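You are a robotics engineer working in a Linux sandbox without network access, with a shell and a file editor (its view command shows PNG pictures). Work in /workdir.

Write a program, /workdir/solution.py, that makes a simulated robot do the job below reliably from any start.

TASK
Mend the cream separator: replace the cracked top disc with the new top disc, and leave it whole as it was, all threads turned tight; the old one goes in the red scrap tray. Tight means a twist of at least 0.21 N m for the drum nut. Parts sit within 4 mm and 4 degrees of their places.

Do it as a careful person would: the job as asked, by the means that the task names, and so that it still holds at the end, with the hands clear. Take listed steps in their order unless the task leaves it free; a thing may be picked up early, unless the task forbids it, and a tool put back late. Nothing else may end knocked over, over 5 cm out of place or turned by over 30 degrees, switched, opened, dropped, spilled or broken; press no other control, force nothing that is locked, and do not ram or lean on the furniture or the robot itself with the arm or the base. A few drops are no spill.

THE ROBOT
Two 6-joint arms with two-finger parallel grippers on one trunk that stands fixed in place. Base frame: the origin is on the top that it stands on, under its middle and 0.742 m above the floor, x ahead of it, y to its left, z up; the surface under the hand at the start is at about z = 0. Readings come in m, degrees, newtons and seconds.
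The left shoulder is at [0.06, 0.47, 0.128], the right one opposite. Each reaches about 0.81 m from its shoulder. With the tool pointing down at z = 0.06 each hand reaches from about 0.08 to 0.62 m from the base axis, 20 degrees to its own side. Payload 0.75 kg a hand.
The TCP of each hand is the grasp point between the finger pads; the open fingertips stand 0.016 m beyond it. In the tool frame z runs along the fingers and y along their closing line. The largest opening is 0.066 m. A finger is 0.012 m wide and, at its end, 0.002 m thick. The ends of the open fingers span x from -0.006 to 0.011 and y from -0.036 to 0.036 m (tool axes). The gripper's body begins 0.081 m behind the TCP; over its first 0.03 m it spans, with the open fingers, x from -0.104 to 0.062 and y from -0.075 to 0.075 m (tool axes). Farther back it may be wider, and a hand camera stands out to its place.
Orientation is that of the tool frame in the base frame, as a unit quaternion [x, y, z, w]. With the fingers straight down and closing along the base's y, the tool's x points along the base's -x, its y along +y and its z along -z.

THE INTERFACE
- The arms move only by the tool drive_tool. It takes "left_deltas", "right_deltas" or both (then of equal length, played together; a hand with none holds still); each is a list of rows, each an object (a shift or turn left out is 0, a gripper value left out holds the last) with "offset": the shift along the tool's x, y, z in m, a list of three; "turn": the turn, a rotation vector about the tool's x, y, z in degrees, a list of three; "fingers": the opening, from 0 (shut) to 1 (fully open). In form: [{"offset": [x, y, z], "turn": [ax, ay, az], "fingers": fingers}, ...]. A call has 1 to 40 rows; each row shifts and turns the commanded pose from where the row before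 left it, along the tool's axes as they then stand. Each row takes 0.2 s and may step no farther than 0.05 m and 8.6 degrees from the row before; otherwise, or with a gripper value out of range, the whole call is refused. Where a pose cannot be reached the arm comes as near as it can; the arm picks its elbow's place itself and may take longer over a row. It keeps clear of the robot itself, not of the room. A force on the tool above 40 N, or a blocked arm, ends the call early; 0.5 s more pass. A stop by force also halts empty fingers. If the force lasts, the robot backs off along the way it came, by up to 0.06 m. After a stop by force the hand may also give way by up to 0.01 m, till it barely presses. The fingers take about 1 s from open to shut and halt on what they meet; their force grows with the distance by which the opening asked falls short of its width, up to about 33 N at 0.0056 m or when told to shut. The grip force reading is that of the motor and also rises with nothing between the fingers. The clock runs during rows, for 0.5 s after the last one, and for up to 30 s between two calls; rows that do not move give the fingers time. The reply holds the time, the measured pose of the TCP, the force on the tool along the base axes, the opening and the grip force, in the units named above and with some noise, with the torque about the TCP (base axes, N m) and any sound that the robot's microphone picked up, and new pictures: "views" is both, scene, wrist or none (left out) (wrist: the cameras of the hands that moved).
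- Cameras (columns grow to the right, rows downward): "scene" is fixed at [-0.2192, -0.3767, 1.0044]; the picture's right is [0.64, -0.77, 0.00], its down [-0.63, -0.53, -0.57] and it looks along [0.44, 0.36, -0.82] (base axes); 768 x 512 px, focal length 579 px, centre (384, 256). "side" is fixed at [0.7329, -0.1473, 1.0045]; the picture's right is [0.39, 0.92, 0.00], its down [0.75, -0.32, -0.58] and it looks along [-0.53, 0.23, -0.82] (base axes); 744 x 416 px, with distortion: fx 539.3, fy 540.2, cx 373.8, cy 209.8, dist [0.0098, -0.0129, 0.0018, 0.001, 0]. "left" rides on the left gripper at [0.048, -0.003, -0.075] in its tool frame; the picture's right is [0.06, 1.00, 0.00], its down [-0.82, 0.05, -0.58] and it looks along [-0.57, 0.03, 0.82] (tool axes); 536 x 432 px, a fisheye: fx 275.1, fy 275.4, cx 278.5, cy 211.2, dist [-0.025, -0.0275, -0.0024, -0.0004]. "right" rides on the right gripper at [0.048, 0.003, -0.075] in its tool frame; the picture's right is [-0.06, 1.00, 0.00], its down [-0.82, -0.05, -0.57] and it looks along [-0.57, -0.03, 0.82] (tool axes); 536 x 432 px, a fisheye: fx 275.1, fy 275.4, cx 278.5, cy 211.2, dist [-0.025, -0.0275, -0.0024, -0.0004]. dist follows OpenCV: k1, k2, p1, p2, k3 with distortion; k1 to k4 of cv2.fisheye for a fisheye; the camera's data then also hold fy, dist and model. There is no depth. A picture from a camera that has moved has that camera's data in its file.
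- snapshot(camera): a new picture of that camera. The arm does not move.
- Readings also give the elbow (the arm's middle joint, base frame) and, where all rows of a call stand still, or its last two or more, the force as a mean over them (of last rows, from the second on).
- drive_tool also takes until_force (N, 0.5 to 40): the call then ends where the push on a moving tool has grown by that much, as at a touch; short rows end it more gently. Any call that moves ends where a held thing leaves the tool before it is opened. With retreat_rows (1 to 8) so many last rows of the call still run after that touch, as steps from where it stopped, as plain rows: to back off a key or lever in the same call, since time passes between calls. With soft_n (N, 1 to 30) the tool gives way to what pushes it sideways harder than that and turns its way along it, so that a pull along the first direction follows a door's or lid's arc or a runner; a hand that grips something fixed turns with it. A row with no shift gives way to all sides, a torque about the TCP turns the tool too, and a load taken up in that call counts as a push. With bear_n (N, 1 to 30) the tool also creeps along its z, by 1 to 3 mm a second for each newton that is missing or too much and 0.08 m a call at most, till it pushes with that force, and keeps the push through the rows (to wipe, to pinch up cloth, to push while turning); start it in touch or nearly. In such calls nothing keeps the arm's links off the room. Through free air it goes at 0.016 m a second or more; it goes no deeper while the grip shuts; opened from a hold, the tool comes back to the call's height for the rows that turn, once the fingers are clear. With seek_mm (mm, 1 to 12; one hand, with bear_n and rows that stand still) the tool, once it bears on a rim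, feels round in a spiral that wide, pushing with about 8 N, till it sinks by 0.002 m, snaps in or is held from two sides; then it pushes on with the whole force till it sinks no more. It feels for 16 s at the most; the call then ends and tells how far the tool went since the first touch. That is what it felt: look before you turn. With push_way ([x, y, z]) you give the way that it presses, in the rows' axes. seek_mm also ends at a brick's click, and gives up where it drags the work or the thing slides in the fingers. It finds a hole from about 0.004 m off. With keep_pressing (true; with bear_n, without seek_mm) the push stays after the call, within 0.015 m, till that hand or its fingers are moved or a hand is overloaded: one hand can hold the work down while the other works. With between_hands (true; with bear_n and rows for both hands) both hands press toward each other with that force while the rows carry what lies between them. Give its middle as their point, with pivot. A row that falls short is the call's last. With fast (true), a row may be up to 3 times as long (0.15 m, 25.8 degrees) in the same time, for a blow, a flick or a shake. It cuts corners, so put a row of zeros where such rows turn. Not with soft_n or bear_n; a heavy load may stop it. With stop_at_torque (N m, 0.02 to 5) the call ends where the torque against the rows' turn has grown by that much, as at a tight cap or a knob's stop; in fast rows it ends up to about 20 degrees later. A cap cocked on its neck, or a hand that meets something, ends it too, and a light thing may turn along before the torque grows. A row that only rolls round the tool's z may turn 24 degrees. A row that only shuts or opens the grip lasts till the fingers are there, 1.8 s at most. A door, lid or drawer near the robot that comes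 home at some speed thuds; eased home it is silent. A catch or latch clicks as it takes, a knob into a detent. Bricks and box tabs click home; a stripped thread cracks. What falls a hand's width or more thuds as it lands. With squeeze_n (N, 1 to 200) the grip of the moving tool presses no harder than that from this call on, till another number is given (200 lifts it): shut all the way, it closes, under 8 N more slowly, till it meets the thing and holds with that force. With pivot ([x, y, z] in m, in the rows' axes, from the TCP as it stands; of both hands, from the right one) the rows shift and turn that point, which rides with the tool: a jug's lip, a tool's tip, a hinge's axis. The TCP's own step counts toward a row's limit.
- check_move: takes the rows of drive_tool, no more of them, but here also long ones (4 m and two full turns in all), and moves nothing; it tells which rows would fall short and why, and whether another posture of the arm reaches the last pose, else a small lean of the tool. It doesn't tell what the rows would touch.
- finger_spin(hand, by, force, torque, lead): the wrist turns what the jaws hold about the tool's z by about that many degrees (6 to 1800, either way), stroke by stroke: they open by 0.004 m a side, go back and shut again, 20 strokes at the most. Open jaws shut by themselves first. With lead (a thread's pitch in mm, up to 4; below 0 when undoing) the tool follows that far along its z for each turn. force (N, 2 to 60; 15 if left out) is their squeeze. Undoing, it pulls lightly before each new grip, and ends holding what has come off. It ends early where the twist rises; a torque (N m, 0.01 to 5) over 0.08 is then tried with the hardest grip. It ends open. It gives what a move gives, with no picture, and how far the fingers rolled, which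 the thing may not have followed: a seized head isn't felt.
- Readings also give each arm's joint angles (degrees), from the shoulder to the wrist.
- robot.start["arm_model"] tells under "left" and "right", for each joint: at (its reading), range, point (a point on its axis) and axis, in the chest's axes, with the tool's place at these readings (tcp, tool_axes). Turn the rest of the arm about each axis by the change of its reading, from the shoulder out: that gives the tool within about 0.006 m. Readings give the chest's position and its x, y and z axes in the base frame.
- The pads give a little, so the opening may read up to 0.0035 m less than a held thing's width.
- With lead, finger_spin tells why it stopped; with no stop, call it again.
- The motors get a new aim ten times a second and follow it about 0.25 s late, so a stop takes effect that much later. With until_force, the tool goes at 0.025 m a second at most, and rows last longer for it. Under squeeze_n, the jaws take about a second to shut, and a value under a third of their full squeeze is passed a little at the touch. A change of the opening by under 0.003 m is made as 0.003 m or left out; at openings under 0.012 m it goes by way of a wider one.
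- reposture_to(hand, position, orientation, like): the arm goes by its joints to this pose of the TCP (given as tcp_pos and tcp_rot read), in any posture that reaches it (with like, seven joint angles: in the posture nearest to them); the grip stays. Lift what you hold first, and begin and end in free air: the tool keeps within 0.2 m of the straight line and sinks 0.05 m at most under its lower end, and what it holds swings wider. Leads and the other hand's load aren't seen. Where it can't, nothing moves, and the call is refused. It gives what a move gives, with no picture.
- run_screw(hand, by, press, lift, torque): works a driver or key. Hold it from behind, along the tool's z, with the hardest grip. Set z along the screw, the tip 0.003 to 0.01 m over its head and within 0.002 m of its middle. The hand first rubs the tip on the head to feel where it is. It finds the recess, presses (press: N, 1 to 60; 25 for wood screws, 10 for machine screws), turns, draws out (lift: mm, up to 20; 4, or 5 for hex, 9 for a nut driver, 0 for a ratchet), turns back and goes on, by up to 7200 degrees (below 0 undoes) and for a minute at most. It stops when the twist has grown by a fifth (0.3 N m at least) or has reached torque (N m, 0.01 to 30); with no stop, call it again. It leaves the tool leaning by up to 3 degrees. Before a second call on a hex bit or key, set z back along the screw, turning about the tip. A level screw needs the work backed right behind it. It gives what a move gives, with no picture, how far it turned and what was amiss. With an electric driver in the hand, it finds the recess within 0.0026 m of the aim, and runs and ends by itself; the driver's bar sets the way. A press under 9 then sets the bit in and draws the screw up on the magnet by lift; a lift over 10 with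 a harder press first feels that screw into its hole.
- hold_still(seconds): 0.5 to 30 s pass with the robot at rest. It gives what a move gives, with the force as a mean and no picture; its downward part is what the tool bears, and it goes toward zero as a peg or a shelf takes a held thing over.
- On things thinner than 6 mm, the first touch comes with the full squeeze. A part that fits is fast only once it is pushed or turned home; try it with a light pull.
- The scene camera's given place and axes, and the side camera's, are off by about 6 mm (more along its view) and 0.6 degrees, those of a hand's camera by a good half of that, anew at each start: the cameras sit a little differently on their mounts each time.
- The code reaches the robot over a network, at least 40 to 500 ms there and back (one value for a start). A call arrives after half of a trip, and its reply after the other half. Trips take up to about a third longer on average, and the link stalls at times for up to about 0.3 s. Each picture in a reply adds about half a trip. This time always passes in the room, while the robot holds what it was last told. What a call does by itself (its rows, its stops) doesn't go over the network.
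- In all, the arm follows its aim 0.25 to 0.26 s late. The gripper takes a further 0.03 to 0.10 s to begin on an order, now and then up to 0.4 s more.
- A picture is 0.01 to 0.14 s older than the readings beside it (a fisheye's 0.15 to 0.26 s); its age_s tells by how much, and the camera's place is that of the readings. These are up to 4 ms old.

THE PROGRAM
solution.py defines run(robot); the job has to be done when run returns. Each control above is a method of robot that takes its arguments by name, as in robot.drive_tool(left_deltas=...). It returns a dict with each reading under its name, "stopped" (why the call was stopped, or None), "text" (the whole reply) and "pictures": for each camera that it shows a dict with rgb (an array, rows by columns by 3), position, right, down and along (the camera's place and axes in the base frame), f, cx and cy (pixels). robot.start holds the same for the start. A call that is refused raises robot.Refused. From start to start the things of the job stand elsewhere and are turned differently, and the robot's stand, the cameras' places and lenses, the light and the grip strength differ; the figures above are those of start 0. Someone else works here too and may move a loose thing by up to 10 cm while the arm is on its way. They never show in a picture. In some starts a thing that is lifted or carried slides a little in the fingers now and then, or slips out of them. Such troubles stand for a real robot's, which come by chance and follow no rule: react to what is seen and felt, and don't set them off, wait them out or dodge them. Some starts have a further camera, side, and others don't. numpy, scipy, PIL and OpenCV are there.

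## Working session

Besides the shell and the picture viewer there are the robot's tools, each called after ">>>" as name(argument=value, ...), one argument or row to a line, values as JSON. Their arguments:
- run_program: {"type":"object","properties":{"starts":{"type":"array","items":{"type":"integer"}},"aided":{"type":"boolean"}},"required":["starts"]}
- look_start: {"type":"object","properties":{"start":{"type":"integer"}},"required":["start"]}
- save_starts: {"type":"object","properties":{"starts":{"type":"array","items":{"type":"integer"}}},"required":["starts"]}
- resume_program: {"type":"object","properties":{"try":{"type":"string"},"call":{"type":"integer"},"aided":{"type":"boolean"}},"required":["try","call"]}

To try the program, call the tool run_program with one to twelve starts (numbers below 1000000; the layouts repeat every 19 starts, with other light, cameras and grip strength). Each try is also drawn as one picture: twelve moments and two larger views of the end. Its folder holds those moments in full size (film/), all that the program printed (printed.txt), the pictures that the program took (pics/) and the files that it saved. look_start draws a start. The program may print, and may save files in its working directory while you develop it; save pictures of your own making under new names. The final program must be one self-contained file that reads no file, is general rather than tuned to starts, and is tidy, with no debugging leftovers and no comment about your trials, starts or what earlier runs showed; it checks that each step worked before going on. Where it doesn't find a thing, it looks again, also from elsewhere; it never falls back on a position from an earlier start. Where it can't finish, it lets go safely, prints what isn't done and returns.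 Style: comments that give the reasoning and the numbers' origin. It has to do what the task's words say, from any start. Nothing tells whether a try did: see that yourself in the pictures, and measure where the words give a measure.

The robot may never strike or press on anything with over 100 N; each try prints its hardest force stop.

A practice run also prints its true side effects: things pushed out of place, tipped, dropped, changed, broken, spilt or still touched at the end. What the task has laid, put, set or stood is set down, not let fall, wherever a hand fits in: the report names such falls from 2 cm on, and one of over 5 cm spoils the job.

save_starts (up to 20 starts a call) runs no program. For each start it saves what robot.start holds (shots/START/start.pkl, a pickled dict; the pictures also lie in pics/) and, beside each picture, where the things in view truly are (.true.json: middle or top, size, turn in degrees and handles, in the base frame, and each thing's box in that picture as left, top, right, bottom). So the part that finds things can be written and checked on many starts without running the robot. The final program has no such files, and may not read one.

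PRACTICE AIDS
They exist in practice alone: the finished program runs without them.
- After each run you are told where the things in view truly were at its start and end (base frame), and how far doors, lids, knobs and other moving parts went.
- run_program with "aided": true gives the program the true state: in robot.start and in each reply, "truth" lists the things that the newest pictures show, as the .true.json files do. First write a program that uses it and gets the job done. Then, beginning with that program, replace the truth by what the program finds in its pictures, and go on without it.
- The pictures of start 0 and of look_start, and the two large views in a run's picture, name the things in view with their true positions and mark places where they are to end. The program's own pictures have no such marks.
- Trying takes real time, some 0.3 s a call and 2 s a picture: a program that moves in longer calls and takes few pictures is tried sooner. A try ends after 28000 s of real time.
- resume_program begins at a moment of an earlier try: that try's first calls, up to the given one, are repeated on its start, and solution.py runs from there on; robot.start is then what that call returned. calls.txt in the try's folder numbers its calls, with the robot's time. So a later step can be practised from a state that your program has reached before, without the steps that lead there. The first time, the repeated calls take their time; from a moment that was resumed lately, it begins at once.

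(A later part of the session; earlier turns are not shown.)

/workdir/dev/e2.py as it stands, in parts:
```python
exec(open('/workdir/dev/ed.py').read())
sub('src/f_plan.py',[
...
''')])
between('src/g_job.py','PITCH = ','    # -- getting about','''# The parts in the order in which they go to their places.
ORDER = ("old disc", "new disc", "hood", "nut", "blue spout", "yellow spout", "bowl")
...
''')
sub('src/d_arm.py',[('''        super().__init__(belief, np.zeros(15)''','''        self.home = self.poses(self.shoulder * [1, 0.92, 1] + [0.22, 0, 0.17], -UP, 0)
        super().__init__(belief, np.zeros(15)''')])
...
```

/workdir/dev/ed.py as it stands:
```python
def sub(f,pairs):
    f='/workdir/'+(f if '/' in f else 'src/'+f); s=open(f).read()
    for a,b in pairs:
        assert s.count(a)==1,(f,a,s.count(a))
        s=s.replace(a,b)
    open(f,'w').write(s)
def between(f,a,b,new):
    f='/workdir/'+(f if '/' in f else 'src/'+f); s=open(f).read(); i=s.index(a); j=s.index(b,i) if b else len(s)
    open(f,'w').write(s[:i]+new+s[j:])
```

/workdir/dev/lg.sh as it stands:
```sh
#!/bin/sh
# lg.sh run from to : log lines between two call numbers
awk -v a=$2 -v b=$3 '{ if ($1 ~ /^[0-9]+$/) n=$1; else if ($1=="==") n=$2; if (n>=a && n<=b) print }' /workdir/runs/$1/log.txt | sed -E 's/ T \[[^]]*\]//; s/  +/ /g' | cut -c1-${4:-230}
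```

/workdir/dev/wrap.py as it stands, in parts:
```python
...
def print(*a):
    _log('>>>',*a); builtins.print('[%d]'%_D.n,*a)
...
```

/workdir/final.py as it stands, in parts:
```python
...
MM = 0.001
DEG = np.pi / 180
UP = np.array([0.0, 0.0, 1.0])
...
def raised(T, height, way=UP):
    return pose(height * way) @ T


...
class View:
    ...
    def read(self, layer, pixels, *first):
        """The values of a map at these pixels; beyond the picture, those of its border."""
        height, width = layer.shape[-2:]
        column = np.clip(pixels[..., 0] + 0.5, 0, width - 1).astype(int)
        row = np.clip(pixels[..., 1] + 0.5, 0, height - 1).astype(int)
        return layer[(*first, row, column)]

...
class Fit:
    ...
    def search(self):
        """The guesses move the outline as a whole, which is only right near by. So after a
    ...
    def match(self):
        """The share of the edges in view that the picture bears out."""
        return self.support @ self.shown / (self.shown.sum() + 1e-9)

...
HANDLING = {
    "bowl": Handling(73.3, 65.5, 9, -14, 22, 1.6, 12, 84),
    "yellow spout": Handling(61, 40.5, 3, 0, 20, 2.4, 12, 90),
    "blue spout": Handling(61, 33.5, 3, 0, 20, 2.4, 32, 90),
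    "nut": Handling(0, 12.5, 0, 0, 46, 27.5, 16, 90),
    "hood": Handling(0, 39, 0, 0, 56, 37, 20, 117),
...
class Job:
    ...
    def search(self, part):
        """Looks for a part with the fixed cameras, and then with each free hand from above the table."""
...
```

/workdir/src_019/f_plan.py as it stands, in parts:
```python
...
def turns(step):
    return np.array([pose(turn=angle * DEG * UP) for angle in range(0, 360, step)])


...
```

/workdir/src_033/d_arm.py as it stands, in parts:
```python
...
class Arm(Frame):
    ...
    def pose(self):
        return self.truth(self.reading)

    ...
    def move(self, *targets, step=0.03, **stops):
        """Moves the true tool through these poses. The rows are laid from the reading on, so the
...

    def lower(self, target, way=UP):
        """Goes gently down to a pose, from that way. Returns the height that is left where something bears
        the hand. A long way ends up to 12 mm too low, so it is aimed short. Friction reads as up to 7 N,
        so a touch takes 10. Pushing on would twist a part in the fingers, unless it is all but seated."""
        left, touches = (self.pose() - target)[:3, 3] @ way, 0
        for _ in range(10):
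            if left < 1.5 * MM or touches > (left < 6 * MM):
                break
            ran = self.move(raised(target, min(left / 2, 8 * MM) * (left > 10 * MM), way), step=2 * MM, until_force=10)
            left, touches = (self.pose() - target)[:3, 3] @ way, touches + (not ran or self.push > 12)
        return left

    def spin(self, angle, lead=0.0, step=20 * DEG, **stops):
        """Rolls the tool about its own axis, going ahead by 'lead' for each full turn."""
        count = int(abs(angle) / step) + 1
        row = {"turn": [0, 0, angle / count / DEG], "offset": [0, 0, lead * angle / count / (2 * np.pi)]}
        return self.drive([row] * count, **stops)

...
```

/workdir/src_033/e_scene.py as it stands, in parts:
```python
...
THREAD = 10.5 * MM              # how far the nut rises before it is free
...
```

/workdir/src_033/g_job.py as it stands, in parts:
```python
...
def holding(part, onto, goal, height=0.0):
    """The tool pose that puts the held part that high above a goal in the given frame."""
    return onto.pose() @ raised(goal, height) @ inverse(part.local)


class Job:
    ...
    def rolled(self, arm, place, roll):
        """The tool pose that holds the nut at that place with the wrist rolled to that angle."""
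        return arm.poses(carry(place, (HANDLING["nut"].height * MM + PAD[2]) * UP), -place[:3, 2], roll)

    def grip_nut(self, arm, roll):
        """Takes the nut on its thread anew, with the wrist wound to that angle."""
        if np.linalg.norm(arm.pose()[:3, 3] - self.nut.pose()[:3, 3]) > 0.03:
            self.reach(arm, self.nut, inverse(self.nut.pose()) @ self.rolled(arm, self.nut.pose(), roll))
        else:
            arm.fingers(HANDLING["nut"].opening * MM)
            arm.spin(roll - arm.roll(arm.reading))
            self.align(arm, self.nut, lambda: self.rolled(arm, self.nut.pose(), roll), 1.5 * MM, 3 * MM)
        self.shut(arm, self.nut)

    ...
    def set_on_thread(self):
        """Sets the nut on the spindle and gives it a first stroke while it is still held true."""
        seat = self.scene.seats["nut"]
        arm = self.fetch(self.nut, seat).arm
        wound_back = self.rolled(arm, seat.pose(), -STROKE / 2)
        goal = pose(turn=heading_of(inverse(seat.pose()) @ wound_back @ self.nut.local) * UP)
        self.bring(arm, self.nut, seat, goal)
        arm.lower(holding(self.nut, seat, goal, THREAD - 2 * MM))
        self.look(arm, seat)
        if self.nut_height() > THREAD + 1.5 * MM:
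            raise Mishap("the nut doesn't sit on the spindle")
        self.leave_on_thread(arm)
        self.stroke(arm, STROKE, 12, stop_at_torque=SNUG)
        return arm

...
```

```bash
cd /workdir; sh dev/lg.sh 033_start600016 455 486 200 | grep -v "PIPE\|sight" | cut -c1-190
```

```text
 455 746s r 7 d [ 3.6 -0.7 9.3] [-0.6 -0.8 0.2] {'until_force': 10} -> [364. -60.8 182.8] F [-3.0, -5.1, -2.6] op 26.9 33.1 j -144.8 
 456 746s r 2 d [ 0.3 1.2 -0. ] [-0.4 0.1 0. ] -> [364.5 -61.2 182.8] F [-3.4, -4.5, -2.2] op 26.9 33.3 j -144.8 
 see hand True 23/0.81/n88/z0.4 nut [362.7 -53.2 165. ] tilt 0.4 yaw 8.7 [err [ 7. 2. -0.] tilt 1 yaw 0.0] 
 see hand True 49/0.73/n308/z1.1 base [362.5 -54.3 12. ] tilt 0.3 yaw 0.4 [err [7. 1. 0.] tilt 0 yaw -90.0] 
 held rel aim [ 0.6 0.4 20.9] [ 0.1 -0.1 8.1]
 miss [-0.6 -0.5 -1.9] 0.8 deg True
 458 749s r 5 d [0.3 0.1 6.2] [-0.1 -0.1 -0.7] {'until_force': 10} -> [364.7 -62.3 175. ] F [2.0, 2.9, 1.2] op 26.9 33.0 j -145.6 
 459 750s r 4 d [ 1.2 -0.6 4.8] [ 0. 0.3 -0.2] {'until_force': 10} -> [364.2 -62.1 171.9] F [2.8, 3.2, 9.1] op 26.9 32.7 j -145.7 
 460 751s r 3 d [ 1.1 -0.1 1.7] [ 0. 0.2 -0.1] {'until_force': 10} -> [364.1 -62.1 171.9] F [0.3, 0.5, 8.3] op 26.9 33.4 j -146.0 
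 461 752s r 3 d [ 1.2 -0.1 1.7] [-0. -0.1 0.1] {'until_force': 10} -> [364.2 -62. 171.9] F [-1.1, -0.2, 8.0] op 26.9 33.0 j -146.0 
 462 754s r 3 d [ 1.1 -0. 1.7] [-0. -0.2 0.1] {'until_force': 10} -> [364.1 -62. 171.9] F [-2.3, -0.7, 10.1] op 26.9 32.9 j -146.0 
 463 755s r 3 d [1.2 0. 1.7] [-0. -0.2 0.1] {'until_force': 10} -> [364.2 -61.8 172. ] F [-7.8, -8.5, 6.9] op 26.9 33.1 j -146.0 
 464 756s r 3 d [1. 0.2 1.8] [-0. -0.2 0.1] {'until_force': 10} -> [364.3 -61.8 172.1] F [-7.2, -8.1, 8.9] op 26.9 33.0 j -145.9 
 465 757s r 3 d [0.9 0.1 2. ] [-0. 0. 0.1] {'until_force': 10} -> [364.3 -61.9 172. ] F [-4.0, -5.1, 14.4] op 26.9 33.1 j -145.9 
 466 758s r 3 d [0.9 0. 1.9] [-0. 0. 0.1] {'until_force': 10} -> [364.3 -61.8 172. ] F [-5.7, -6.4, 15.6] op 26.9 33.2 j -145.9 
 lower left 2.0
 see hand True 26/0.91/n86/z1.8 nut [362. -53.8 153.8] tilt 1.1 yaw 9.1 [err [ 7. 1. -0.] tilt 0 yaw 0.0] 
 see hand True 52/0.76/n291/z0.6 base [362.3 -54.5 12. ] tilt 0.3 yaw 0.4 [err [7. 1. 0.] tilt 0 yaw -90.0] 
 held rel aim [0.3 0.3 9.7] [ 0.3 -0.9 8.6]
 == 467 leave_on_thread right
 == 467 stroke right 
 468 766s r 26 d [0. 0. 1.5] [ 0. 0. 300.] {'stop_at_torque': 0.25} -> [358.7 -57.5 164.4] F [-7.1, -5.8, 9.5] op 27.1 33.4 j 153.6 
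 see hand True 59/0.75/n381/z5.4 base [360.6 -52.2 12. ] tilt 0.3 yaw 0.4 [err [ 7. -1. 0.] tilt 0 yaw -94.0] 
 nut [360. -51.4 152.7] tilt 0.3 yaw 0.5 [err [ 7. -0. -0.] tilt 0 yaw 63.0]
 NUT 8.7 True -0.00
 == 469 grip_nut right 
 470 768s r 2 d [0 0 0] [0 0 0] 0.6969696969696969 -> [367.6 -59.2 156.8] F [-0.4, 1.2, 2.7] op 46.3 1.0 j 153.9 
 471 772s r 16 d [0. 0. 0.] [ 0. 0. -304.] -> [369.8 -60.5 155.5] F [0.1, -0.9, -0.7] op 46.3 0.0 j -149.5 
 == 471 align right nut 
 472 773s r 3 d [-11.1 -3.1 -13.9] [-0.9 7.1 4.2] -> [360.8 -60.7 158.6] F [3.4, 4.7, 1.0] op 46.3 0.1 j -144.3 
 473 774s r 2 d [ -1.5 0.3 -11.9] [0.6 1.1 0.3] -> [360.5 -61.8 169.7] F [-0.5, -0.5, -2.2] op 46.3 0.1 j -143.8 
 474 775s r 2 d [-0.4 -1.3 -0. ] [ 0.4 -0.1 -0. ] -> [359.9 -61.5 170.1] F [0.3, -0.4, -2.2] op 46.3 0.0 j -143.6 
 see hand True 67/0.73/n442/z3.7 base [360.1 -51.6 12. ] tilt 0.3 yaw 0.4 [err [ 7. -0. 0.] tilt 0 yaw -94.0] 
 nut [359.7 -50.8 152.4] tilt 0.3 yaw 0.7 [err [ 7. 0. -1.] tilt 0 yaw 117.0]
 miss [-2.6 1.9 0.3] 0.6 deg False
 476 777s r 2 d [-1.7 -2.4 -0. ] [ 0.7 -0.5 -0. ] -> [356.3 -59. 170.7] F [1.6, 2.9, -0.3] op 46.3 0.0 j -143.6 
 477 778s r 2 d [1.6 1.2 0. ] [-0.3 0.5 0. ] -> [356.7 -59.1 171. ] F [0.3, 0.2, -2.0] op 46.3 0.0 j -143.6 
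 478 779s r 2 d [1.3 1. 0. ] [-0.3 0.4 0. ] -> [359.6 -60. 171.2] F [1.8, 2.3, -0.7] op 46.3 0.0 j -143.6 
 479 780s r 2 d [-1.2 -0.7 -0. ] [ 0.2 -0.4 -0. ] -> [359.2 -59.4 171.6] F [0.4, 0.2, -0.3] op 46.3 0.0 j -143.6 
 see hand True 76/0.75/n430/z1.8 base [360. -51.6 12. ] tilt 0.3 yaw 0.4 [err [ 7. -0. 0.] tilt 0 yaw -94.0] 
 nut [359.7 -50.7 152.3] tilt 0.3 yaw 0.9 [err [ 7. 0. -1.] tilt 0 yaw 117.0]
 miss [-2. -0.2 -1.4] 0.3 deg False
 481 781s r 2 d [-1.8 -0.4 -0. ] [ 0.1 -0.5 -0. ] -> [357.3 -59.8 172.4] F [0.1, -0.6, -1.9] op 46.3 0.0 j -143.6 
 see hand True 75/0.74/n434/z1.4 base [360. -51.5 12. ] tilt 0.3 yaw 0.4 [err [ 7. -0. 0.] tilt 0 yaw -94.0] 
 nut [359.7 -50.5 152.2] tilt 0.3 yaw 1.0 [err [ 7. 1. -1.] tilt 0 yaw 117.0]
 miss [ 0. 0.4 -2.2] 0.7 deg True
 == 482 shut right nut
 483 783s r 2 d [0 0 0] [0 0 0] 0.0 -> [357.2 -59.8 172.6] F [1.6, 2.2, -0.5] op 28.8 32.2 j -143.6 
 == 483 stroke right 
 484 789s r 26 d [0. 0. 1.5] [ 0. 0. 300.] {'stop_at_torque': 0.25} -> [357.5 -60.3 171.5] F [1.4, 1.9, 0.0] op 28.8 32.9 j 155.8 
 see hand True 74/0.76/n391/z1.7 base [359.6 -50.8 12. ] tilt 0.3 yaw 0.4 [err [6. 0. 0.] tilt 0 yaw -94.0] 
 nut [359.4 -50. 151. ] tilt 0.3 yaw 1.0 [err [ 6. 1. -1.] tilt 0 yaw 179.0]
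 NUT 7.0 True 0.04
 == 485 grip_nut right 
 486 790s r 2 d [0 0 0] [0 0 0] 0.6969696969696969 -> [357. -59.4 170.5] F [3.2, 4.7, 2.2] op 45.8 0.0 j 156.2 
```

```bash
cd /workdir; cat > dev/stall.py <<'E'
import re,glob,sys,numpy as np,collections
pat=re.compile(r"^\s+(\d+) \d+s ([lr]) (\d+) d \[([^]]*)\] \[([^]]*)\] (\{[^}]*\})? ?(\S*) -> \[([^]]*)\] F \[([^]]*)\](.*)")
fr=[];co=[];longs=[]
for f in sorted(glob.glob('/workdir/runs/0[23][0-9]_*/log.txt')):
    if f[14:17]<'025': continue
    seq=[];last={};ctx=''
    for l in open(f):
        m=pat.match(l)
        if m:
            p=np.array(m[8].split(),float); F=np.array(m[9].split(','),float); d=np.array(m[4].split(),float)
            if m[6] and 'until_force' in m[6] and m[2] in last: seq.append((int(m[1]),last[m[2]][2]-p[2],F[2],np.hypot(*F[:2]),np.linalg.norm(d),'stopped' in m[10]))
            else: seq=[]
            last[m[2]]=p
        elif '==' in l and re.search('put|reach|set_on_thread',l): ctx=' '.join(l.split()[2:]); seq=[]
        elif '==' in l or 'miss' in l: seq=[]
        elif 'lower left' in l:
            left=float(l.split()[-1])
            for i,s in enumerate(seq):
                if s[1]<0.3 and not s[5]:
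                    (fr if sum(t[1] for t in seq[i+1:])>1.5 else co).append((s[2],i,ctx,left))
            if sum(s[1]<0.3 for s in seq)>=3: longs.append((f[14:-8],seq[0][0],ctx,left,' '.join('%.1f/%.0f/%.0f'%s[1:4] for s in seq)))
            seq=[]
b=[-20,0,2,4,5,6,7,8,9,10,12,40]
print(b); print('friction',np.histogram([x[0] for x in fr],b)[0]); print('contact ',np.histogram([x[0] for x in co],b)[0])
print(len(longs),collections.Counter(x[2].replace('left','').replace('right','') for x in longs))
for x in longs[-22:]: print(*x)
E
python dev/stall.py | cut -c1-220
```

```text
[-20, 0, 2, 4, 5, 6, 7, 8, 9, 10, 12, 40]
friction [47 40  0  1  0  0  0  1  2  3  2]
contact  [ 48  27  21  23  17  21  24  19  28  46 101]
67 Counter({'put  old disc tray': 20, 'reach  nut': 19, 'put  yellow spout': 5, 'put  hood': 4, 'put  new disc': 4, 'put  bowl board': 3, 'put  yellow spout board': 3, 'put  blue spout': 2, 'put  blue spout board': 2, 'p
030_start600002 550 reach right nut 1.5 3.9/2/6 6.6/4/7 0.0/3/7 0.1/-1/5 0.0/2/8 0.0/-5/3 -0.5/-3/2 0.1/-1/2 0.2/1/4 0.2/11/5
030_start600003 73 put right yellow spout board 2.5 -1.3/-0/2 2.9/-0/2 5.1/0/1 1.3/4/2 0.1/11/5 0.5/14/7 0.0/19/4
030_start600003 478 put left new disc 1.4 22.6/6/1 0.3/12/5 17.3/2/5 0.1/7/5 0.3/7/8 0.1/10/11
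030_start600004 76 put right yellow spout board 1.4 5.3/1/1 6.7/4/1 0.1/6/1 -0.1/6/1 0.1/9/1
031_start500012 261 put right old disc tray 1.8 9.5/2/0 6.1/6/1 0.2/9/1 0.1/10/2 0.1/15/1 0.0/17/1
031_start500012 368 reach left nut 2.0 5.2/1/8 4.2/-3/3 0.1/4/7 0.0/4/6 -0.1/1/4 -0.6/-3/2 0.4/-2/1 0.2/1/3 0.1/7/3 0.0/12/4
032_start600008 283 put right old disc tray 1.4 7.6/0/0 4.6/4/1 0.2/1/0 0.2/2/1 0.2/5/1 0.1/10/4 0.0/10/1 0.0/10/0 0.1/17/3
032_start600008 468 reach left nut 1.7 6.2/0/7 -0.2/-0/2 2.4/0/3 -0.1/-1/2 0.0/2/4 0.1/2/5 -0.1/-3/2 0.0/2/3 0.1/9/6 0.0/11/4
032_start600009 262 put right old disc tray 1.7 7.5/2/1 5.9/9/1 0.1/11/2 0.0/10/4 0.3/12/5 0.0/15/5 0.1/20/4
032_start600009 370 put right new disc 1.2 26.4/1/6 5.7/-0/2 0.6/0/2 0.0/-2/3 1.3/-0/3 0.0/0/4 0.0/2/5 0.1/5/6 0.4/8/6
032_start600009 448 reach left nut 1.6 5.8/9/2 0.1/7/5 0.0/4/1 -0.1/3/1 0.0/4/3 0.0/7/3 0.0/7/4 0.0/10/4 0.0/11/6 0.1/14/7
032_start600010 512 reach left nut 1.4 5.7/4/7 0.0/1/6 0.0/-2/1 -3.4/-2/3 3.2/-2/2 0.4/1/5 0.0/3/2 0.1/11/1
032_start600011 26 reach left bowl 0.4 17.2/2/4 6.9/1/3 -0.2/1/3 -0.1/0/1 0.5/1/2 -0.7/0/1 0.2/-0/2 1.7/-2/5
032_start600011 286 put right old disc tray 2.1 11.2/0/0 3.7/4/2 0.0/11/2 0.0/14/1 0.0/16/3
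032_start600012 258 put right old disc tray 1.5 9.3/1/0 5.7/4/2 0.0/4/1 0.2/7/1 0.1/10/1 0.1/14/2
033_start600006 48 reach right yellow spout -1.2 17.8/1/6 6.6/-0/2 -0.1/0/1 0.0/0/2 0.1/-1/2 -0.4/-0/1 3.2/-1/4
033_start600013 359 reach left nut 1.6 3.4/1/4 8.1/-1/1 0.2/6/4 0.0/4/3 0.0/1/2 -0.1/0/2 0.1/6/4 0.0/4/2 0.0/5/2 0.0/13/4
033_start600014 316 put right old disc tray 1.9 6.4/1/2 6.7/6/2 0.1/7/2 0.0/9/4 0.0/11/4 0.0/14/1 0.0/17/1
033_start600014 700 put left bowl 0.1 -0.7/-1/2 -1.3/-2/1 -0.5/-0/0 4.1/-1/4
033_start600016 458 reach right nut 2.0 7.8/1/4 3.1/9/4 0.0/8/1 0.0/8/1 0.0/10/2 -0.1/7/12 -0.1/9/11 0.1/14/6 0.0/16/9
033_start600017 262 put right old disc tray 1.4 9.0/0/0 6.1/5/1 0.2/8/2 0.1/10/2 0.2/12/1
033_start600018 347 put left hood -0.3 28.5/0/5 5.6/-0/3 1.8/-0/1 -0.1/-2/1 -0.1/-0/1 0.3/-1/2 2.1/-2/4
```

```bash
cd /workdir; python - <<'E'
exec(open('/workdir/dev/ed.py').read())
between('d_arm.py','    def lower(self','    def spin(self','''    def lower(self, target, way=UP):
        """Goes gently down to a pose, from that way. Returns the height that is left where something bears
        the hand. A long way ends up to 12 mm too low, so it is aimed short. Friction reads as up to 7 N,
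        so a touch takes 10; but where friction holds the hand still, that reads below 4 N.
        Pushing on would twist a part in the fingers, unless it is all but seated."""
        left, touches, stuck = (self.pose() - target)[:3, 3] @ way, 0, False
        for _ in range(10):
            if left < 1.5 * MM or touches > (left < 6 * MM):
                break
            aim = raised(self.pose(), -left, way) if stuck else target      # steering on would wind up a side push
            ran = self.move(raised(aim, min(left / 2, 8 * MM) * (left > 10 * MM), way), step=2 * MM, until_force=10)
            before, left = left, (self.pose() - target)[:3, 3] @ way
            stuck = before - left < 0.3 * MM
            touches += not ran or self.push > (4 if stuck else 12)
        return left

''')
sub('g_job.py',[("self.rolled(arm, self.nut.pose(), roll), 1.5 * MM, 3 * MM)","self.rolled(arm, self.nut.pose(), roll), 1.5 * MM, 2.5 * MM)")])
E
awk 'length>120 {print FILENAME": "FNR": "length}' src/*.py; grep -h -A4 "lower left" runs/0{25,26,28,30,31,32,33}_*/log.txt 2>/dev/null | grep -B1 "leave_on_thread" | grep "held rel" | sed -E 's/.*aim \[ *[^ ]+ +[^ ]+ +([^] ]+) *\].*/\1/' | sort -n | tr '\n' ' '
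```

```text
src/e_scene.py: 268: 121
src/f_plan.py: 107: 121
9.7 9.9 10. 10.1 10.3 
```

```bash
cd /workdir; for f in runs/0{25,26,28,30,31,32,33}_*/log.txt; do awk '/set_on_thread/{s=1} s&&/lower left/{l=$3} s&&/held rel aim/{match($0,/\[[^]]*\]/); split(substr($0,RSTART+1,RLENGTH-2),a," "); h=a[3]} s==1&&/leave_on_thread/{s=2;n=0; printf "%s/%s",l,h} s==2&&/NUT/{printf ">%s",$2; if(++n==2){s=0; printf "  "}}' $f; done | fold -w 200; echo; sed -n 268p src/e_scene.py; sed -n 107p src/f_plan.py
```

```text
1.4/10.>8.3>6.8  1.6/9.6>8.4>7.0  1.4/10.>8.7>7.3  1.1/9.7>8.3>6.9  1.3/9.9>8.1>6.3  0.9/9.7>8.3>6.8  1.4/9.7>8.5>7.1  1.5/10.3>8.3>6.7  1.2/10.1>7.7>6.5  0.9/9.8>8.8>7.1  1.7/10.2>7.7>6.2  1.7/10.1>8
.4>7.5  0.8/9.4>8.2>6.8  0.6/9.5>8.5>7.2  1.2/9.9>8.8>7.6  1.6/10.2>7.9>6.4  -0.1/9.9>8.3>6.6  0.9/9.9>8.7>7.1  1.1/10.>8.8>7.2  1.3/10.>7.7>6.4  1.5/10.1>8.2>6.7  1.2/9.8>8.7>7.4  1.5/9.6>8.6>7.0  1.
4/9.5>8.6>7.1  1.4/9.6>8.6>7.1  1.5/10.1>9.0>7.2  1.3/9.6>8.0>6.5  1.7/10.>7.6>6.1  1.4/10.1>8.3>6.6  1.1/10.>8.7>7.3  1.0/9.4>8.2>6.8  0.9/9.7>9.0>7.1  1.5/9.8>8.8>7.3  1.5/9.8>8.9>7.2  1.3/10.>7.9>6
.5  2.0/10.2>8.3>6.8  1.7/10.2>8.0>6.5  1.6/10.2>8.3>6.9  1.4/10.1>8.1>6.6  1.3/9.6>8.7>7.0  0.4/8.9>8.6>7.0  0.7/9.6>7.9>7.0  1.6/10.2>7.8>6.1  1.0/9.9>7.8>6.2  0.8/9.7>8.5>7.0  2.0/9.7>8.7>7.0  1.1/
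10.>8.3>6.9  1.3/10.>7.9>6.5  
        stances = [pose(turn=tilt * DEG * turn[:3, 0]) for tilt in (HANDLING[part.name].lies, 180) for turn in turns(12)]
        """For each place, whether none of the best grips for the part's seat could take it from there with some ease."""
```

```bash
cd /workdir; python - <<'E'
exec(open('/workdir/dev/ed.py').read())
sub('g_job.py',[("        arm.lower(holding(self.nut, seat, goal, THREAD - 2 * MM))","        arm.lower(holding(self.nut, seat, goal, THREAD - 1.5 * MM))     # a mm below where it comes to rest")])
sub('e_scene.py',[("        stances = [pose(turn=tilt * DEG * turn[:3, 0]) for tilt in (HANDLING[part.name].lies, 180) for turn in turns(12)]\n",
"        tilts = HANDLING[part.name].lies, 180\n        stances = [pose(turn=tilt * DEG * turn[:3, 0]) for tilt in tilts for turn in turns(12)]\n")])
sub('f_plan.py',[("whether none of the best grips for the part's seat could take it from there with some ease.","whether none of the best grips for the part's seat could take it from there with ease.")])
E
awk 'length>120 {print FILENAME": "FNR": "length}' src/*.py; ./build.sh 0 0.3; rm -rf src_034; cp -r src src_034
```

```text
1828 final.py
```

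>>> run_program(
  starts=[610001,610002,610003,610004,610005,610006,610007,610008,610009,610010,610011,610012],
  aided=true,
)

```text
start 610001: the program ran to its end; ended at 1117 s after 636 calls; force stops 0; side effects: none; picture: runs/034_start610001/film.png
truly, at the start (base frame, m): new top disc middle [0.214, -0.145, 0.029], turned 161.0 degrees; skim milk spout middle [0.346, -0.03, 0.102], turned 110.0 degrees; cream spout middle [0.346, -0.079, 0.139], turned -110.0 degrees; milk bowl middle [0.355, -0.055, 0.193], turned -90.0 degrees; scrap top [0.27, -0.35, 0.016], turned -90.0 degrees; separator base middle [0.355, -0.055, 0.084], turned -90.0 degrees; red scrap tray middle [0.27, -0.35, 0.026], turned -90.0 degrees; separator board middle [0.355, -0.055, 0.006], turned -90.0 degrees
truly, at the end (base frame, m): drum hood middle [0.356, -0.057, 0.123], turned -99.0 degrees; skim milk spout middle [0.348, -0.033, 0.102], turned 110.0 degrees; cream spout middle [0.346, -0.082, 0.139], turned -111.0 degrees; milk bowl middle [0.356, -0.056, 0.193], turned -90.0 degrees; drum nut middle [0.356, -0.057, 0.15], turned -158.0 degrees; cracked top disc middle [0.271, -0.348, 0.033], turned -125.0 degrees; scrap top [0.27, -0.35, 0.016], turned -90.0 degrees; red scrap tray middle [0.27, -0.35, 0.026], turned -90.0 degrees
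[102] Looking again, since the blue spout has slipped out of the fingers.
[108] LOCATE blue spout 3 62 [387. 145.  32.] tilt 0 true ([0.373, 0.171, 0.032], 0, 0)
[636] The separator is mended.
calls 636 clock 1117.3 real 2202 cpu 202

start 610002: the program ran to its end; ended at 1011 s after 666 calls; force stops 0; side effects: none; picture: runs/034_start610002/film.png
truly, at the start (base frame, m): new top disc middle [0.229, 0.048, 0.029], turned 121.0 degrees; skim milk spout middle [0.346, 0.069, 0.102], turned 110.0 degrees; cream spout middle [0.346, 0.021, 0.139], turned -110.0 degrees; milk bowl middle [0.355, 0.045, 0.193], turned -90.0 degrees; scrap top [0.27, -0.25, 0.016], turned -90.0 degrees; red scrap tray middle [0.27, -0.25, 0.026], turned -90.0 degrees; separator leaflet middle [0.627, 0.283, 0.133], turned -89.0 degrees
truly, at the end (base frame, m): skim milk spout middle [0.345, 0.069, 0.102], turned 110.0 degrees; cream spout middle [0.347, 0.021, 0.139], turned -110.0 degrees; milk bowl middle [0.355, 0.044, 0.193], turned -90.0 degrees; cracked top disc middle [0.272, -0.248, 0.033], turned -122.0 degrees; scrap top [0.27, -0.25, 0.016], turned -90.0 degrees; red scrap tray middle [0.27, -0.25, 0.026], turned -90.0 degrees; separator leaflet middle [0.627, 0.283, 0.133], turned -89.0 degrees
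[310] Looking again, since the new disc doesn't show where it was.
[666] The separator is mended.
calls 666 clock 1011.0 real 2028 cpu 138

start 610003: the program ran to its end; ended at 1224 s after 678 calls; force stops 0; side effects: none; picture: runs/034_start610003/film.png
truly, at the start (base frame, m): new top disc middle [0.177, -0.13, 0.024], turned 25.0 degrees; skim milk spout middle [0.346, 0.069, 0.102], turned 110.0 degrees; cream spout middle [0.346, 0.021, 0.139], turned -110.0 degrees; milk bowl middle [0.355, 0.045, 0.193], turned -90.0 degrees; scrap top [0.27, -0.25, 0.016], turned -90.0 degrees; red scrap tray middle [0.27, -0.25, 0.026], turned -90.0 degrees
truly, at the end (base frame, m): skim milk spout middle [0.347, 0.07, 0.102], turned 110.0 degrees; cream spout middle [0.346, 0.021, 0.139], turned -110.0 degrees; milk bowl middle [0.356, 0.045, 0.193], turned -90.0 degrees; cracked top disc middle [0.271, -0.248, 0.033], turned -95.0 degrees; scrap top [0.27, -0.249, 0.016], turned -90.0 degrees; red scrap tray middle [0.27, -0.249, 0.026], turned -90.0 degrees
[202] Looking again, since the nut has slipped out of the fingers.
[208] LOCATE nut 3 33 [155. -34.   5.] tilt 3 true ([0.153, -0.032, 0.006], 0, 0)
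[306] The new disc is held up 19 mm above its place.
[315] The new disc is held up 20 mm above its place.
[318] The new disc is held up 20 mm above its place.
[322] The new disc is held up 21 mm above its place.
[325] The new disc is held up 20 mm above its place.
[331] The new disc is held up 19 mm above its place.
[339] The new disc is held up 20 mm above its place.
[342] The new disc is held up 21 mm above its place.
[346] The new disc is held up 31 mm above its place.
[355] Looking again, since the new disc doesn't go down.
[678] The separator is mended.
calls 678 clock 1223.4 real 2288 cpu 170

start 610004: the program ran to its end; ended at 1098 s after 689 calls; force stops 0; side effects: none; picture: runs/034_start610004/film.png
truly, at the start (base frame, m): new top disc middle [0.235, -0.095, 0.029], turned 18.0 degrees; skim milk spout middle [0.346, 0.069, 0.102], turned 110.0 degrees; cream spout middle [0.346, 0.021, 0.139], turned -110.0 degrees; milk bowl middle [0.355, 0.045, 0.193], turned -90.0 degrees; scrap top [0.27, -0.25, 0.016], turned -90.0 degrees; red scrap tray middle [0.27, -0.25, 0.026], turned -90.0 degrees; separator leaflet middle [0.631, 0.27, 0.133], turned -91.0 degrees
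truly, at the end (base frame, m): skim milk spout middle [0.347, 0.069, 0.102], turned 110.0 degrees; cream spout middle [0.347, 0.02, 0.139], turned -110.0 degrees; milk bowl middle [0.355, 0.043, 0.193], turned -90.0 degrees; cracked top disc middle [0.268, -0.25, 0.033], turned -122.0 degrees; scrap top [0.27, -0.25, 0.016], turned -90.0 degrees; red scrap tray middle [0.27, -0.25, 0.026], turned -90.0 degrees; separator leaflet middle [0.631, 0.27, 0.133], turned -91.0 degrees
[318] The new disc is held up 20 mm above its place.
[327] The new disc is held up 19 mm above its place.
[331] The new disc is held up 20 mm above its place.
[335] The new disc is held up 20 mm above its place.
[345] The new disc is held up 20 mm above its place.
[363] The new disc is held up 20 mm above its place.
[368] The new disc is held up 21 mm above its place.
[373] The new disc is held up 20 mm above its place.
[379] The new disc is held up 20 mm above its place.
[382] Looking again, since the new disc doesn't go down.
[689] The separator is mended.
calls 689 clock 1098.4 real 2212 cpu 150

start 610005: the program ran to its end; ended at 989 s after 615 calls; force stops 0; side effects: none; picture: runs/034_start610005/film.png
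truly, at the start (base frame, m): new top disc middle [0.176, -0.189, 0.024], turned -19.0 degrees; skim milk spout middle [0.346, -0.03, 0.102], turned 110.0 degrees; cream spout middle [0.346, -0.079, 0.139], turned -110.0 degrees; milk bowl middle [0.355, -0.055, 0.193], turned -90.0 degrees; scrap top [0.316, -0.266, 0.016], turned -24.0 degrees; red scrap tray middle [0.316, -0.266, 0.026], turned -24.0 degrees; separator base middle [0.355, -0.055, 0.084], turned -90.0 degrees; separator board middle [0.355, -0.055, 0.006], turned -90.0 degrees
truly, at the end (base frame, m): skim milk spout middle [0.346, -0.031, 0.102], turned 110.0 degrees; cream spout middle [0.345, -0.079, 0.139], turned -111.0 degrees; milk bowl middle [0.354, -0.056, 0.193], turned -90.0 degrees; cracked top disc middle [0.317, -0.265, 0.033], turned -120.0 degrees; scrap top [0.316, -0.266, 0.016], turned -24.0 degrees; red scrap tray middle [0.316, -0.266, 0.026], turned -24.0 degrees
[283] Looking again, since the new disc doesn't show where it was.
[615] The separator is mended.
calls 615 clock 989.4 real 1984 cpu 149

start 610006: the program ran to its end; ended at 482 s after 273 calls; force stops 0; side effects: none; picture: runs/034_start610006/film.png
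truly, at the start (base frame, m): new top disc middle [0.18, -0.174, 0.024], turned -36.0 degrees; skim milk spout middle [0.346, -0.031, 0.102], turned 110.0 degrees; cream spout middle [0.346, -0.079, 0.139], turned -110.0 degrees; milk bowl middle [0.355, -0.055, 0.193], turned -90.0 degrees; scrap top [0.27, -0.35, 0.016], turned -90.0 degrees; red scrap tray middle [0.27, -0.35, 0.026], turned -90.0 degrees; separator base middle [0.355, -0.055, 0.084], turned -90.0 degrees
truly, at the end (base frame, m): new top disc middle [0.179, -0.175, 0.024], turned -37.0 degrees; drum hood middle [0.354, -0.056, 0.123], turned -90.0 degrees; skim milk spout middle [0.395, 0.276, 0.032], turned 120.0 degrees; cream spout middle [0.421, -0.202, 0.036], turned -150.0 degrees; milk bowl middle [0.435, -0.355, 0.05], turned -150.0 degrees; drum nut middle [0.277, -0.237, 0.018], turned 7.0 degrees; scrap top [0.27, -0.35, 0.016], turned -90.0 degrees; red scrap tray middle [0.27, -0.35, 0.026], turned -90.0 degrees
[201] Looking again, since the nut has slipped out of the fingers.
[207] LOCATE nut 3 17 [362. -64. 161.] tilt 9 true ([0.362, -0.06, 0.158], 38, 0)
[228] Looking again, since the right hand doesn't get to its place.
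[248] Looking again, since the nut doesn't show in the hand.
[253] Looking again, since the nut doesn't show in the hand.
[258] Looking again, since the nut doesn't show in the hand.
[263] Looking again, since the nut doesn't show in the hand.
[263] Giving up, since six attempts in a row have failed.
[273] Not done, as these aren't in place: old disc, new disc, nut, blue spout, yellow spout, bowl.
calls 273 clock 481.9 real 1096 cpu 139

start 610007: the program ran to its end; ended at 1116 s after 625 calls; force stops 0; side effects: none; picture: runs/034_start610007/film.png
truly, at the start (base frame, m): new top disc middle [0.228, -0.093, 0.029], turned -164.0 degrees; skim milk spout middle [0.346, 0.069, 0.102], turned 110.0 degrees; cream spout middle [0.346, 0.021, 0.139], turned -110.0 degrees; milk bowl middle [0.355, 0.045, 0.193], turned -90.0 degrees; scrap top [0.27, -0.25, 0.016], turned -90.0 degrees; red scrap tray middle [0.27, -0.25, 0.026], turned -90.0 degrees; separator base middle [0.355, 0.045, 0.084], turned -90.0 degrees; separator leaflet middle [0.63, 0.321, 0.133], turned -91.0 degrees; separator board middle [0.355, 0.045, 0.006], turned -90.0 degrees
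truly, at the end (base frame, m): skim milk spout middle [0.346, 0.07, 0.102], turned 110.0 degrees; cream spout middle [0.345, 0.021, 0.139], turned -110.0 degrees; milk bowl middle [0.354, 0.045, 0.193], turned -89.0 degrees; cracked top disc middle [0.27, -0.25, 0.033], turned -126.0 degrees; scrap top [0.27, -0.25, 0.016], turned -90.0 degrees; red scrap tray middle [0.27, -0.25, 0.026], turned -90.0 degrees; separator leaflet middle [0.63, 0.321, 0.133], turned -91.0 degrees
[625] The separator is mended.
calls 625 clock 1116.0 real 2137 cpu 139

start 610008: the program ran to its end; ended at 962 s after 630 calls; force stops 0; side effects: none; picture: runs/034_start610008/film.png
truly, at the start (base frame, m): new top disc middle [0.25, -0.122, 0.029], turned 87.0 degrees; skim milk spout middle [0.346, 0.069, 0.102], turned 110.0 degrees; cream spout middle [0.346, 0.021, 0.139], turned -110.0 degrees; milk bowl middle [0.355, 0.045, 0.193], turned -90.0 degrees; scrap top [0.27, -0.25, 0.016], turned -90.0 degrees; red scrap tray middle [0.27, -0.25, 0.026], turned -90.0 degrees; separator leaflet middle [0.634, 0.274, 0.133], turned -90.0 degrees
truly, at the end (base frame, m): skim milk spout middle [0.346, 0.07, 0.102], turned 110.0 degrees; cream spout middle [0.347, 0.021, 0.139], turned -110.0 degrees; milk bowl middle [0.355, 0.045, 0.193], turned -91.0 degrees; cracked top disc middle [0.272, -0.248, 0.033], turned -125.0 degrees; scrap top [0.27, -0.25, 0.016], turned -90.0 degrees; red scrap tray middle [0.27, -0.25, 0.026], turned -90.0 degrees; separator leaflet middle [0.634, 0.274, 0.133], turned -90.0 degrees
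[630] The separator is mended.
calls 630 clock 961.8 real 1896 cpu 141

start 610009: the program ran to its end; ended at 956 s after 589 calls; force stops 0; side effects: none; picture: runs/034_start610009/film.png
truly, at the start (base frame, m): new top disc middle [0.206, -0.109, 0.029], turned 54.0 degrees; skim milk spout middle [0.346, -0.031, 0.102], turned 110.0 degrees; cream spout middle [0.346, -0.079, 0.139], turned -110.0 degrees; milk bowl middle [0.355, -0.055, 0.193], turned -90.0 degrees; scrap top [0.27, -0.35, 0.016], turned -90.0 degrees; red scrap tray middle [0.27, -0.35, 0.026], turned -90.0 degrees; separator base middle [0.355, -0.055, 0.084], turned -90.0 degrees
truly, at the end (base frame, m): new top disc middle [0.355, -0.054, 0.119], turned 32.0 degrees; skim milk spout middle [0.346, -0.029, 0.102], turned 110.0 degrees; cream spout middle [0.345, -0.078, 0.139], turned -109.0 degrees; milk bowl middle [0.354, -0.054, 0.193], turned -91.0 degrees; cracked top disc middle [0.271, -0.349, 0.033], turned -122.0 degrees; scrap top [0.27, -0.35, 0.016], turned -90.0 degrees; red scrap tray middle [0.27, -0.35, 0.026], turned -90.0 degrees
NO SIDE
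[589] The separator is mended.
calls 589 clock 955.7 real 1946 cpu 118

start 610010: the program ran to its end; ended at 1044 s after 635 calls; force stops 0; side effects: none; picture: runs/034_start610010/film.png
truly, at the start (base frame, m): new top disc middle [0.232, -0.192, 0.029], turned -169.0 degrees; skim milk spout middle [0.346, -0.03, 0.102], turned 110.0 degrees; cream spout middle [0.346, -0.079, 0.139], turned -110.0 degrees; milk bowl middle [0.355, -0.055, 0.193], turned -90.0 degrees; scrap top [0.27, -0.35, 0.016], turned -90.0 degrees; red scrap tray middle [0.27, -0.35, 0.026], turned -90.0 degrees; separator base middle [0.355, -0.055, 0.084], turned -90.0 degrees; separator board middle [0.355, -0.055, 0.006], turned -90.0 degrees
truly, at the end (base frame, m): drum hood middle [0.355, -0.054, 0.123], turned -90.0 degrees; skim milk spout middle [0.346, -0.031, 0.102], turned 110.0 degrees; cream spout middle [0.346, -0.078, 0.139], turned -110.0 degrees; milk bowl middle [0.354, -0.054, 0.193], turned -90.0 degrees; drum nut middle [0.355, -0.055, 0.15], turned -98.0 degrees; cracked top disc middle [0.271, -0.349, 0.033], turned -126.0 degrees; scrap top [0.27, -0.35, 0.016], turned -90.0 degrees; red scrap tray middle [0.27, -0.35, 0.026], turned -90.0 degrees
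[635] The separator is mended.
calls 635 clock 1043.9 real 2069 cpu 148

start 610011: the program ran to its end; ended at 1062 s after 624 calls; force stops 0; side effects: none; picture: runs/034_start610011/film.png
truly, at the start (base frame, m): new top disc middle [0.204, -0.11, 0.029], turned 123.0 degrees; skim milk spout middle [0.346, 0.069, 0.102], turned 110.0 degrees; cream spout middle [0.346, 0.021, 0.139], turned -110.0 degrees; milk bowl middle [0.355, 0.045, 0.193], turned -90.0 degrees; scrap top [0.27, -0.25, 0.016], turned -90.0 degrees; red scrap tray middle [0.27, -0.25, 0.026], turned -90.0 degrees; separator leaflet middle [0.625, 0.265, 0.133], turned -90.0 degrees
truly, at the end (base frame, m): skim milk spout middle [0.347, 0.07, 0.102], turned 110.0 degrees; cream spout middle [0.347, 0.022, 0.139], turned -109.0 degrees; milk bowl middle [0.356, 0.045, 0.193], turned -91.0 degrees; cracked top disc middle [0.271, -0.248, 0.033], turned -92.0 degrees; scrap top [0.27, -0.25, 0.016], turned -90.0 degrees; red scrap tray middle [0.27, -0.25, 0.026], turned -90.0 degrees; separator leaflet middle [0.625, 0.265, 0.133], turned -90.0 degrees
[516] Looking again, since the yellow spout doesn't show where it was.
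[526] Looking again, since the yellow spout points another way.
[624] The separator is mended.
calls 624 clock 1061.8 real 2131 cpu 154

start 610012: the program ran to its end; ended at 1123 s after 672 calls; force stops 0; side effects: none; picture: runs/034_start610012/film.png
truly, at the start (base frame, m): new top disc middle [0.253, -0.141, 0.029], turned 93.0 degrees; skim milk spout middle [0.346, 0.069, 0.102], turned 110.0 degrees; cream spout middle [0.346, 0.021, 0.139], turned -110.0 degrees; milk bowl middle [0.355, 0.045, 0.193], turned -90.0 degrees; scrap top [0.27, -0.25, 0.016], turned -90.0 degrees; red scrap tray middle [0.27, -0.25, 0.026], turned -90.0 degrees
truly, at the end (base frame, m): skim milk spout middle [0.347, 0.07, 0.102], turned 110.0 degrees; cream spout middle [0.347, 0.021, 0.139], turned -109.0 degrees; milk bowl middle [0.355, 0.045, 0.193], turned -89.0 degrees; cracked top disc middle [0.272, -0.249, 0.033], turned -124.0 degrees; scrap top [0.27, -0.25, 0.016], turned -90.0 degrees; red scrap tray middle [0.27, -0.25, 0.026], turned -90.0 degrees; separator leaflet middle [0.627, 0.26, 0.133], turned -90.0 degrees
[426] Looking again, since the nut doesn't sit on the spindle.
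[672] The separator is mended.
calls 672 clock 1122.6 real 2177 cpu 153
```

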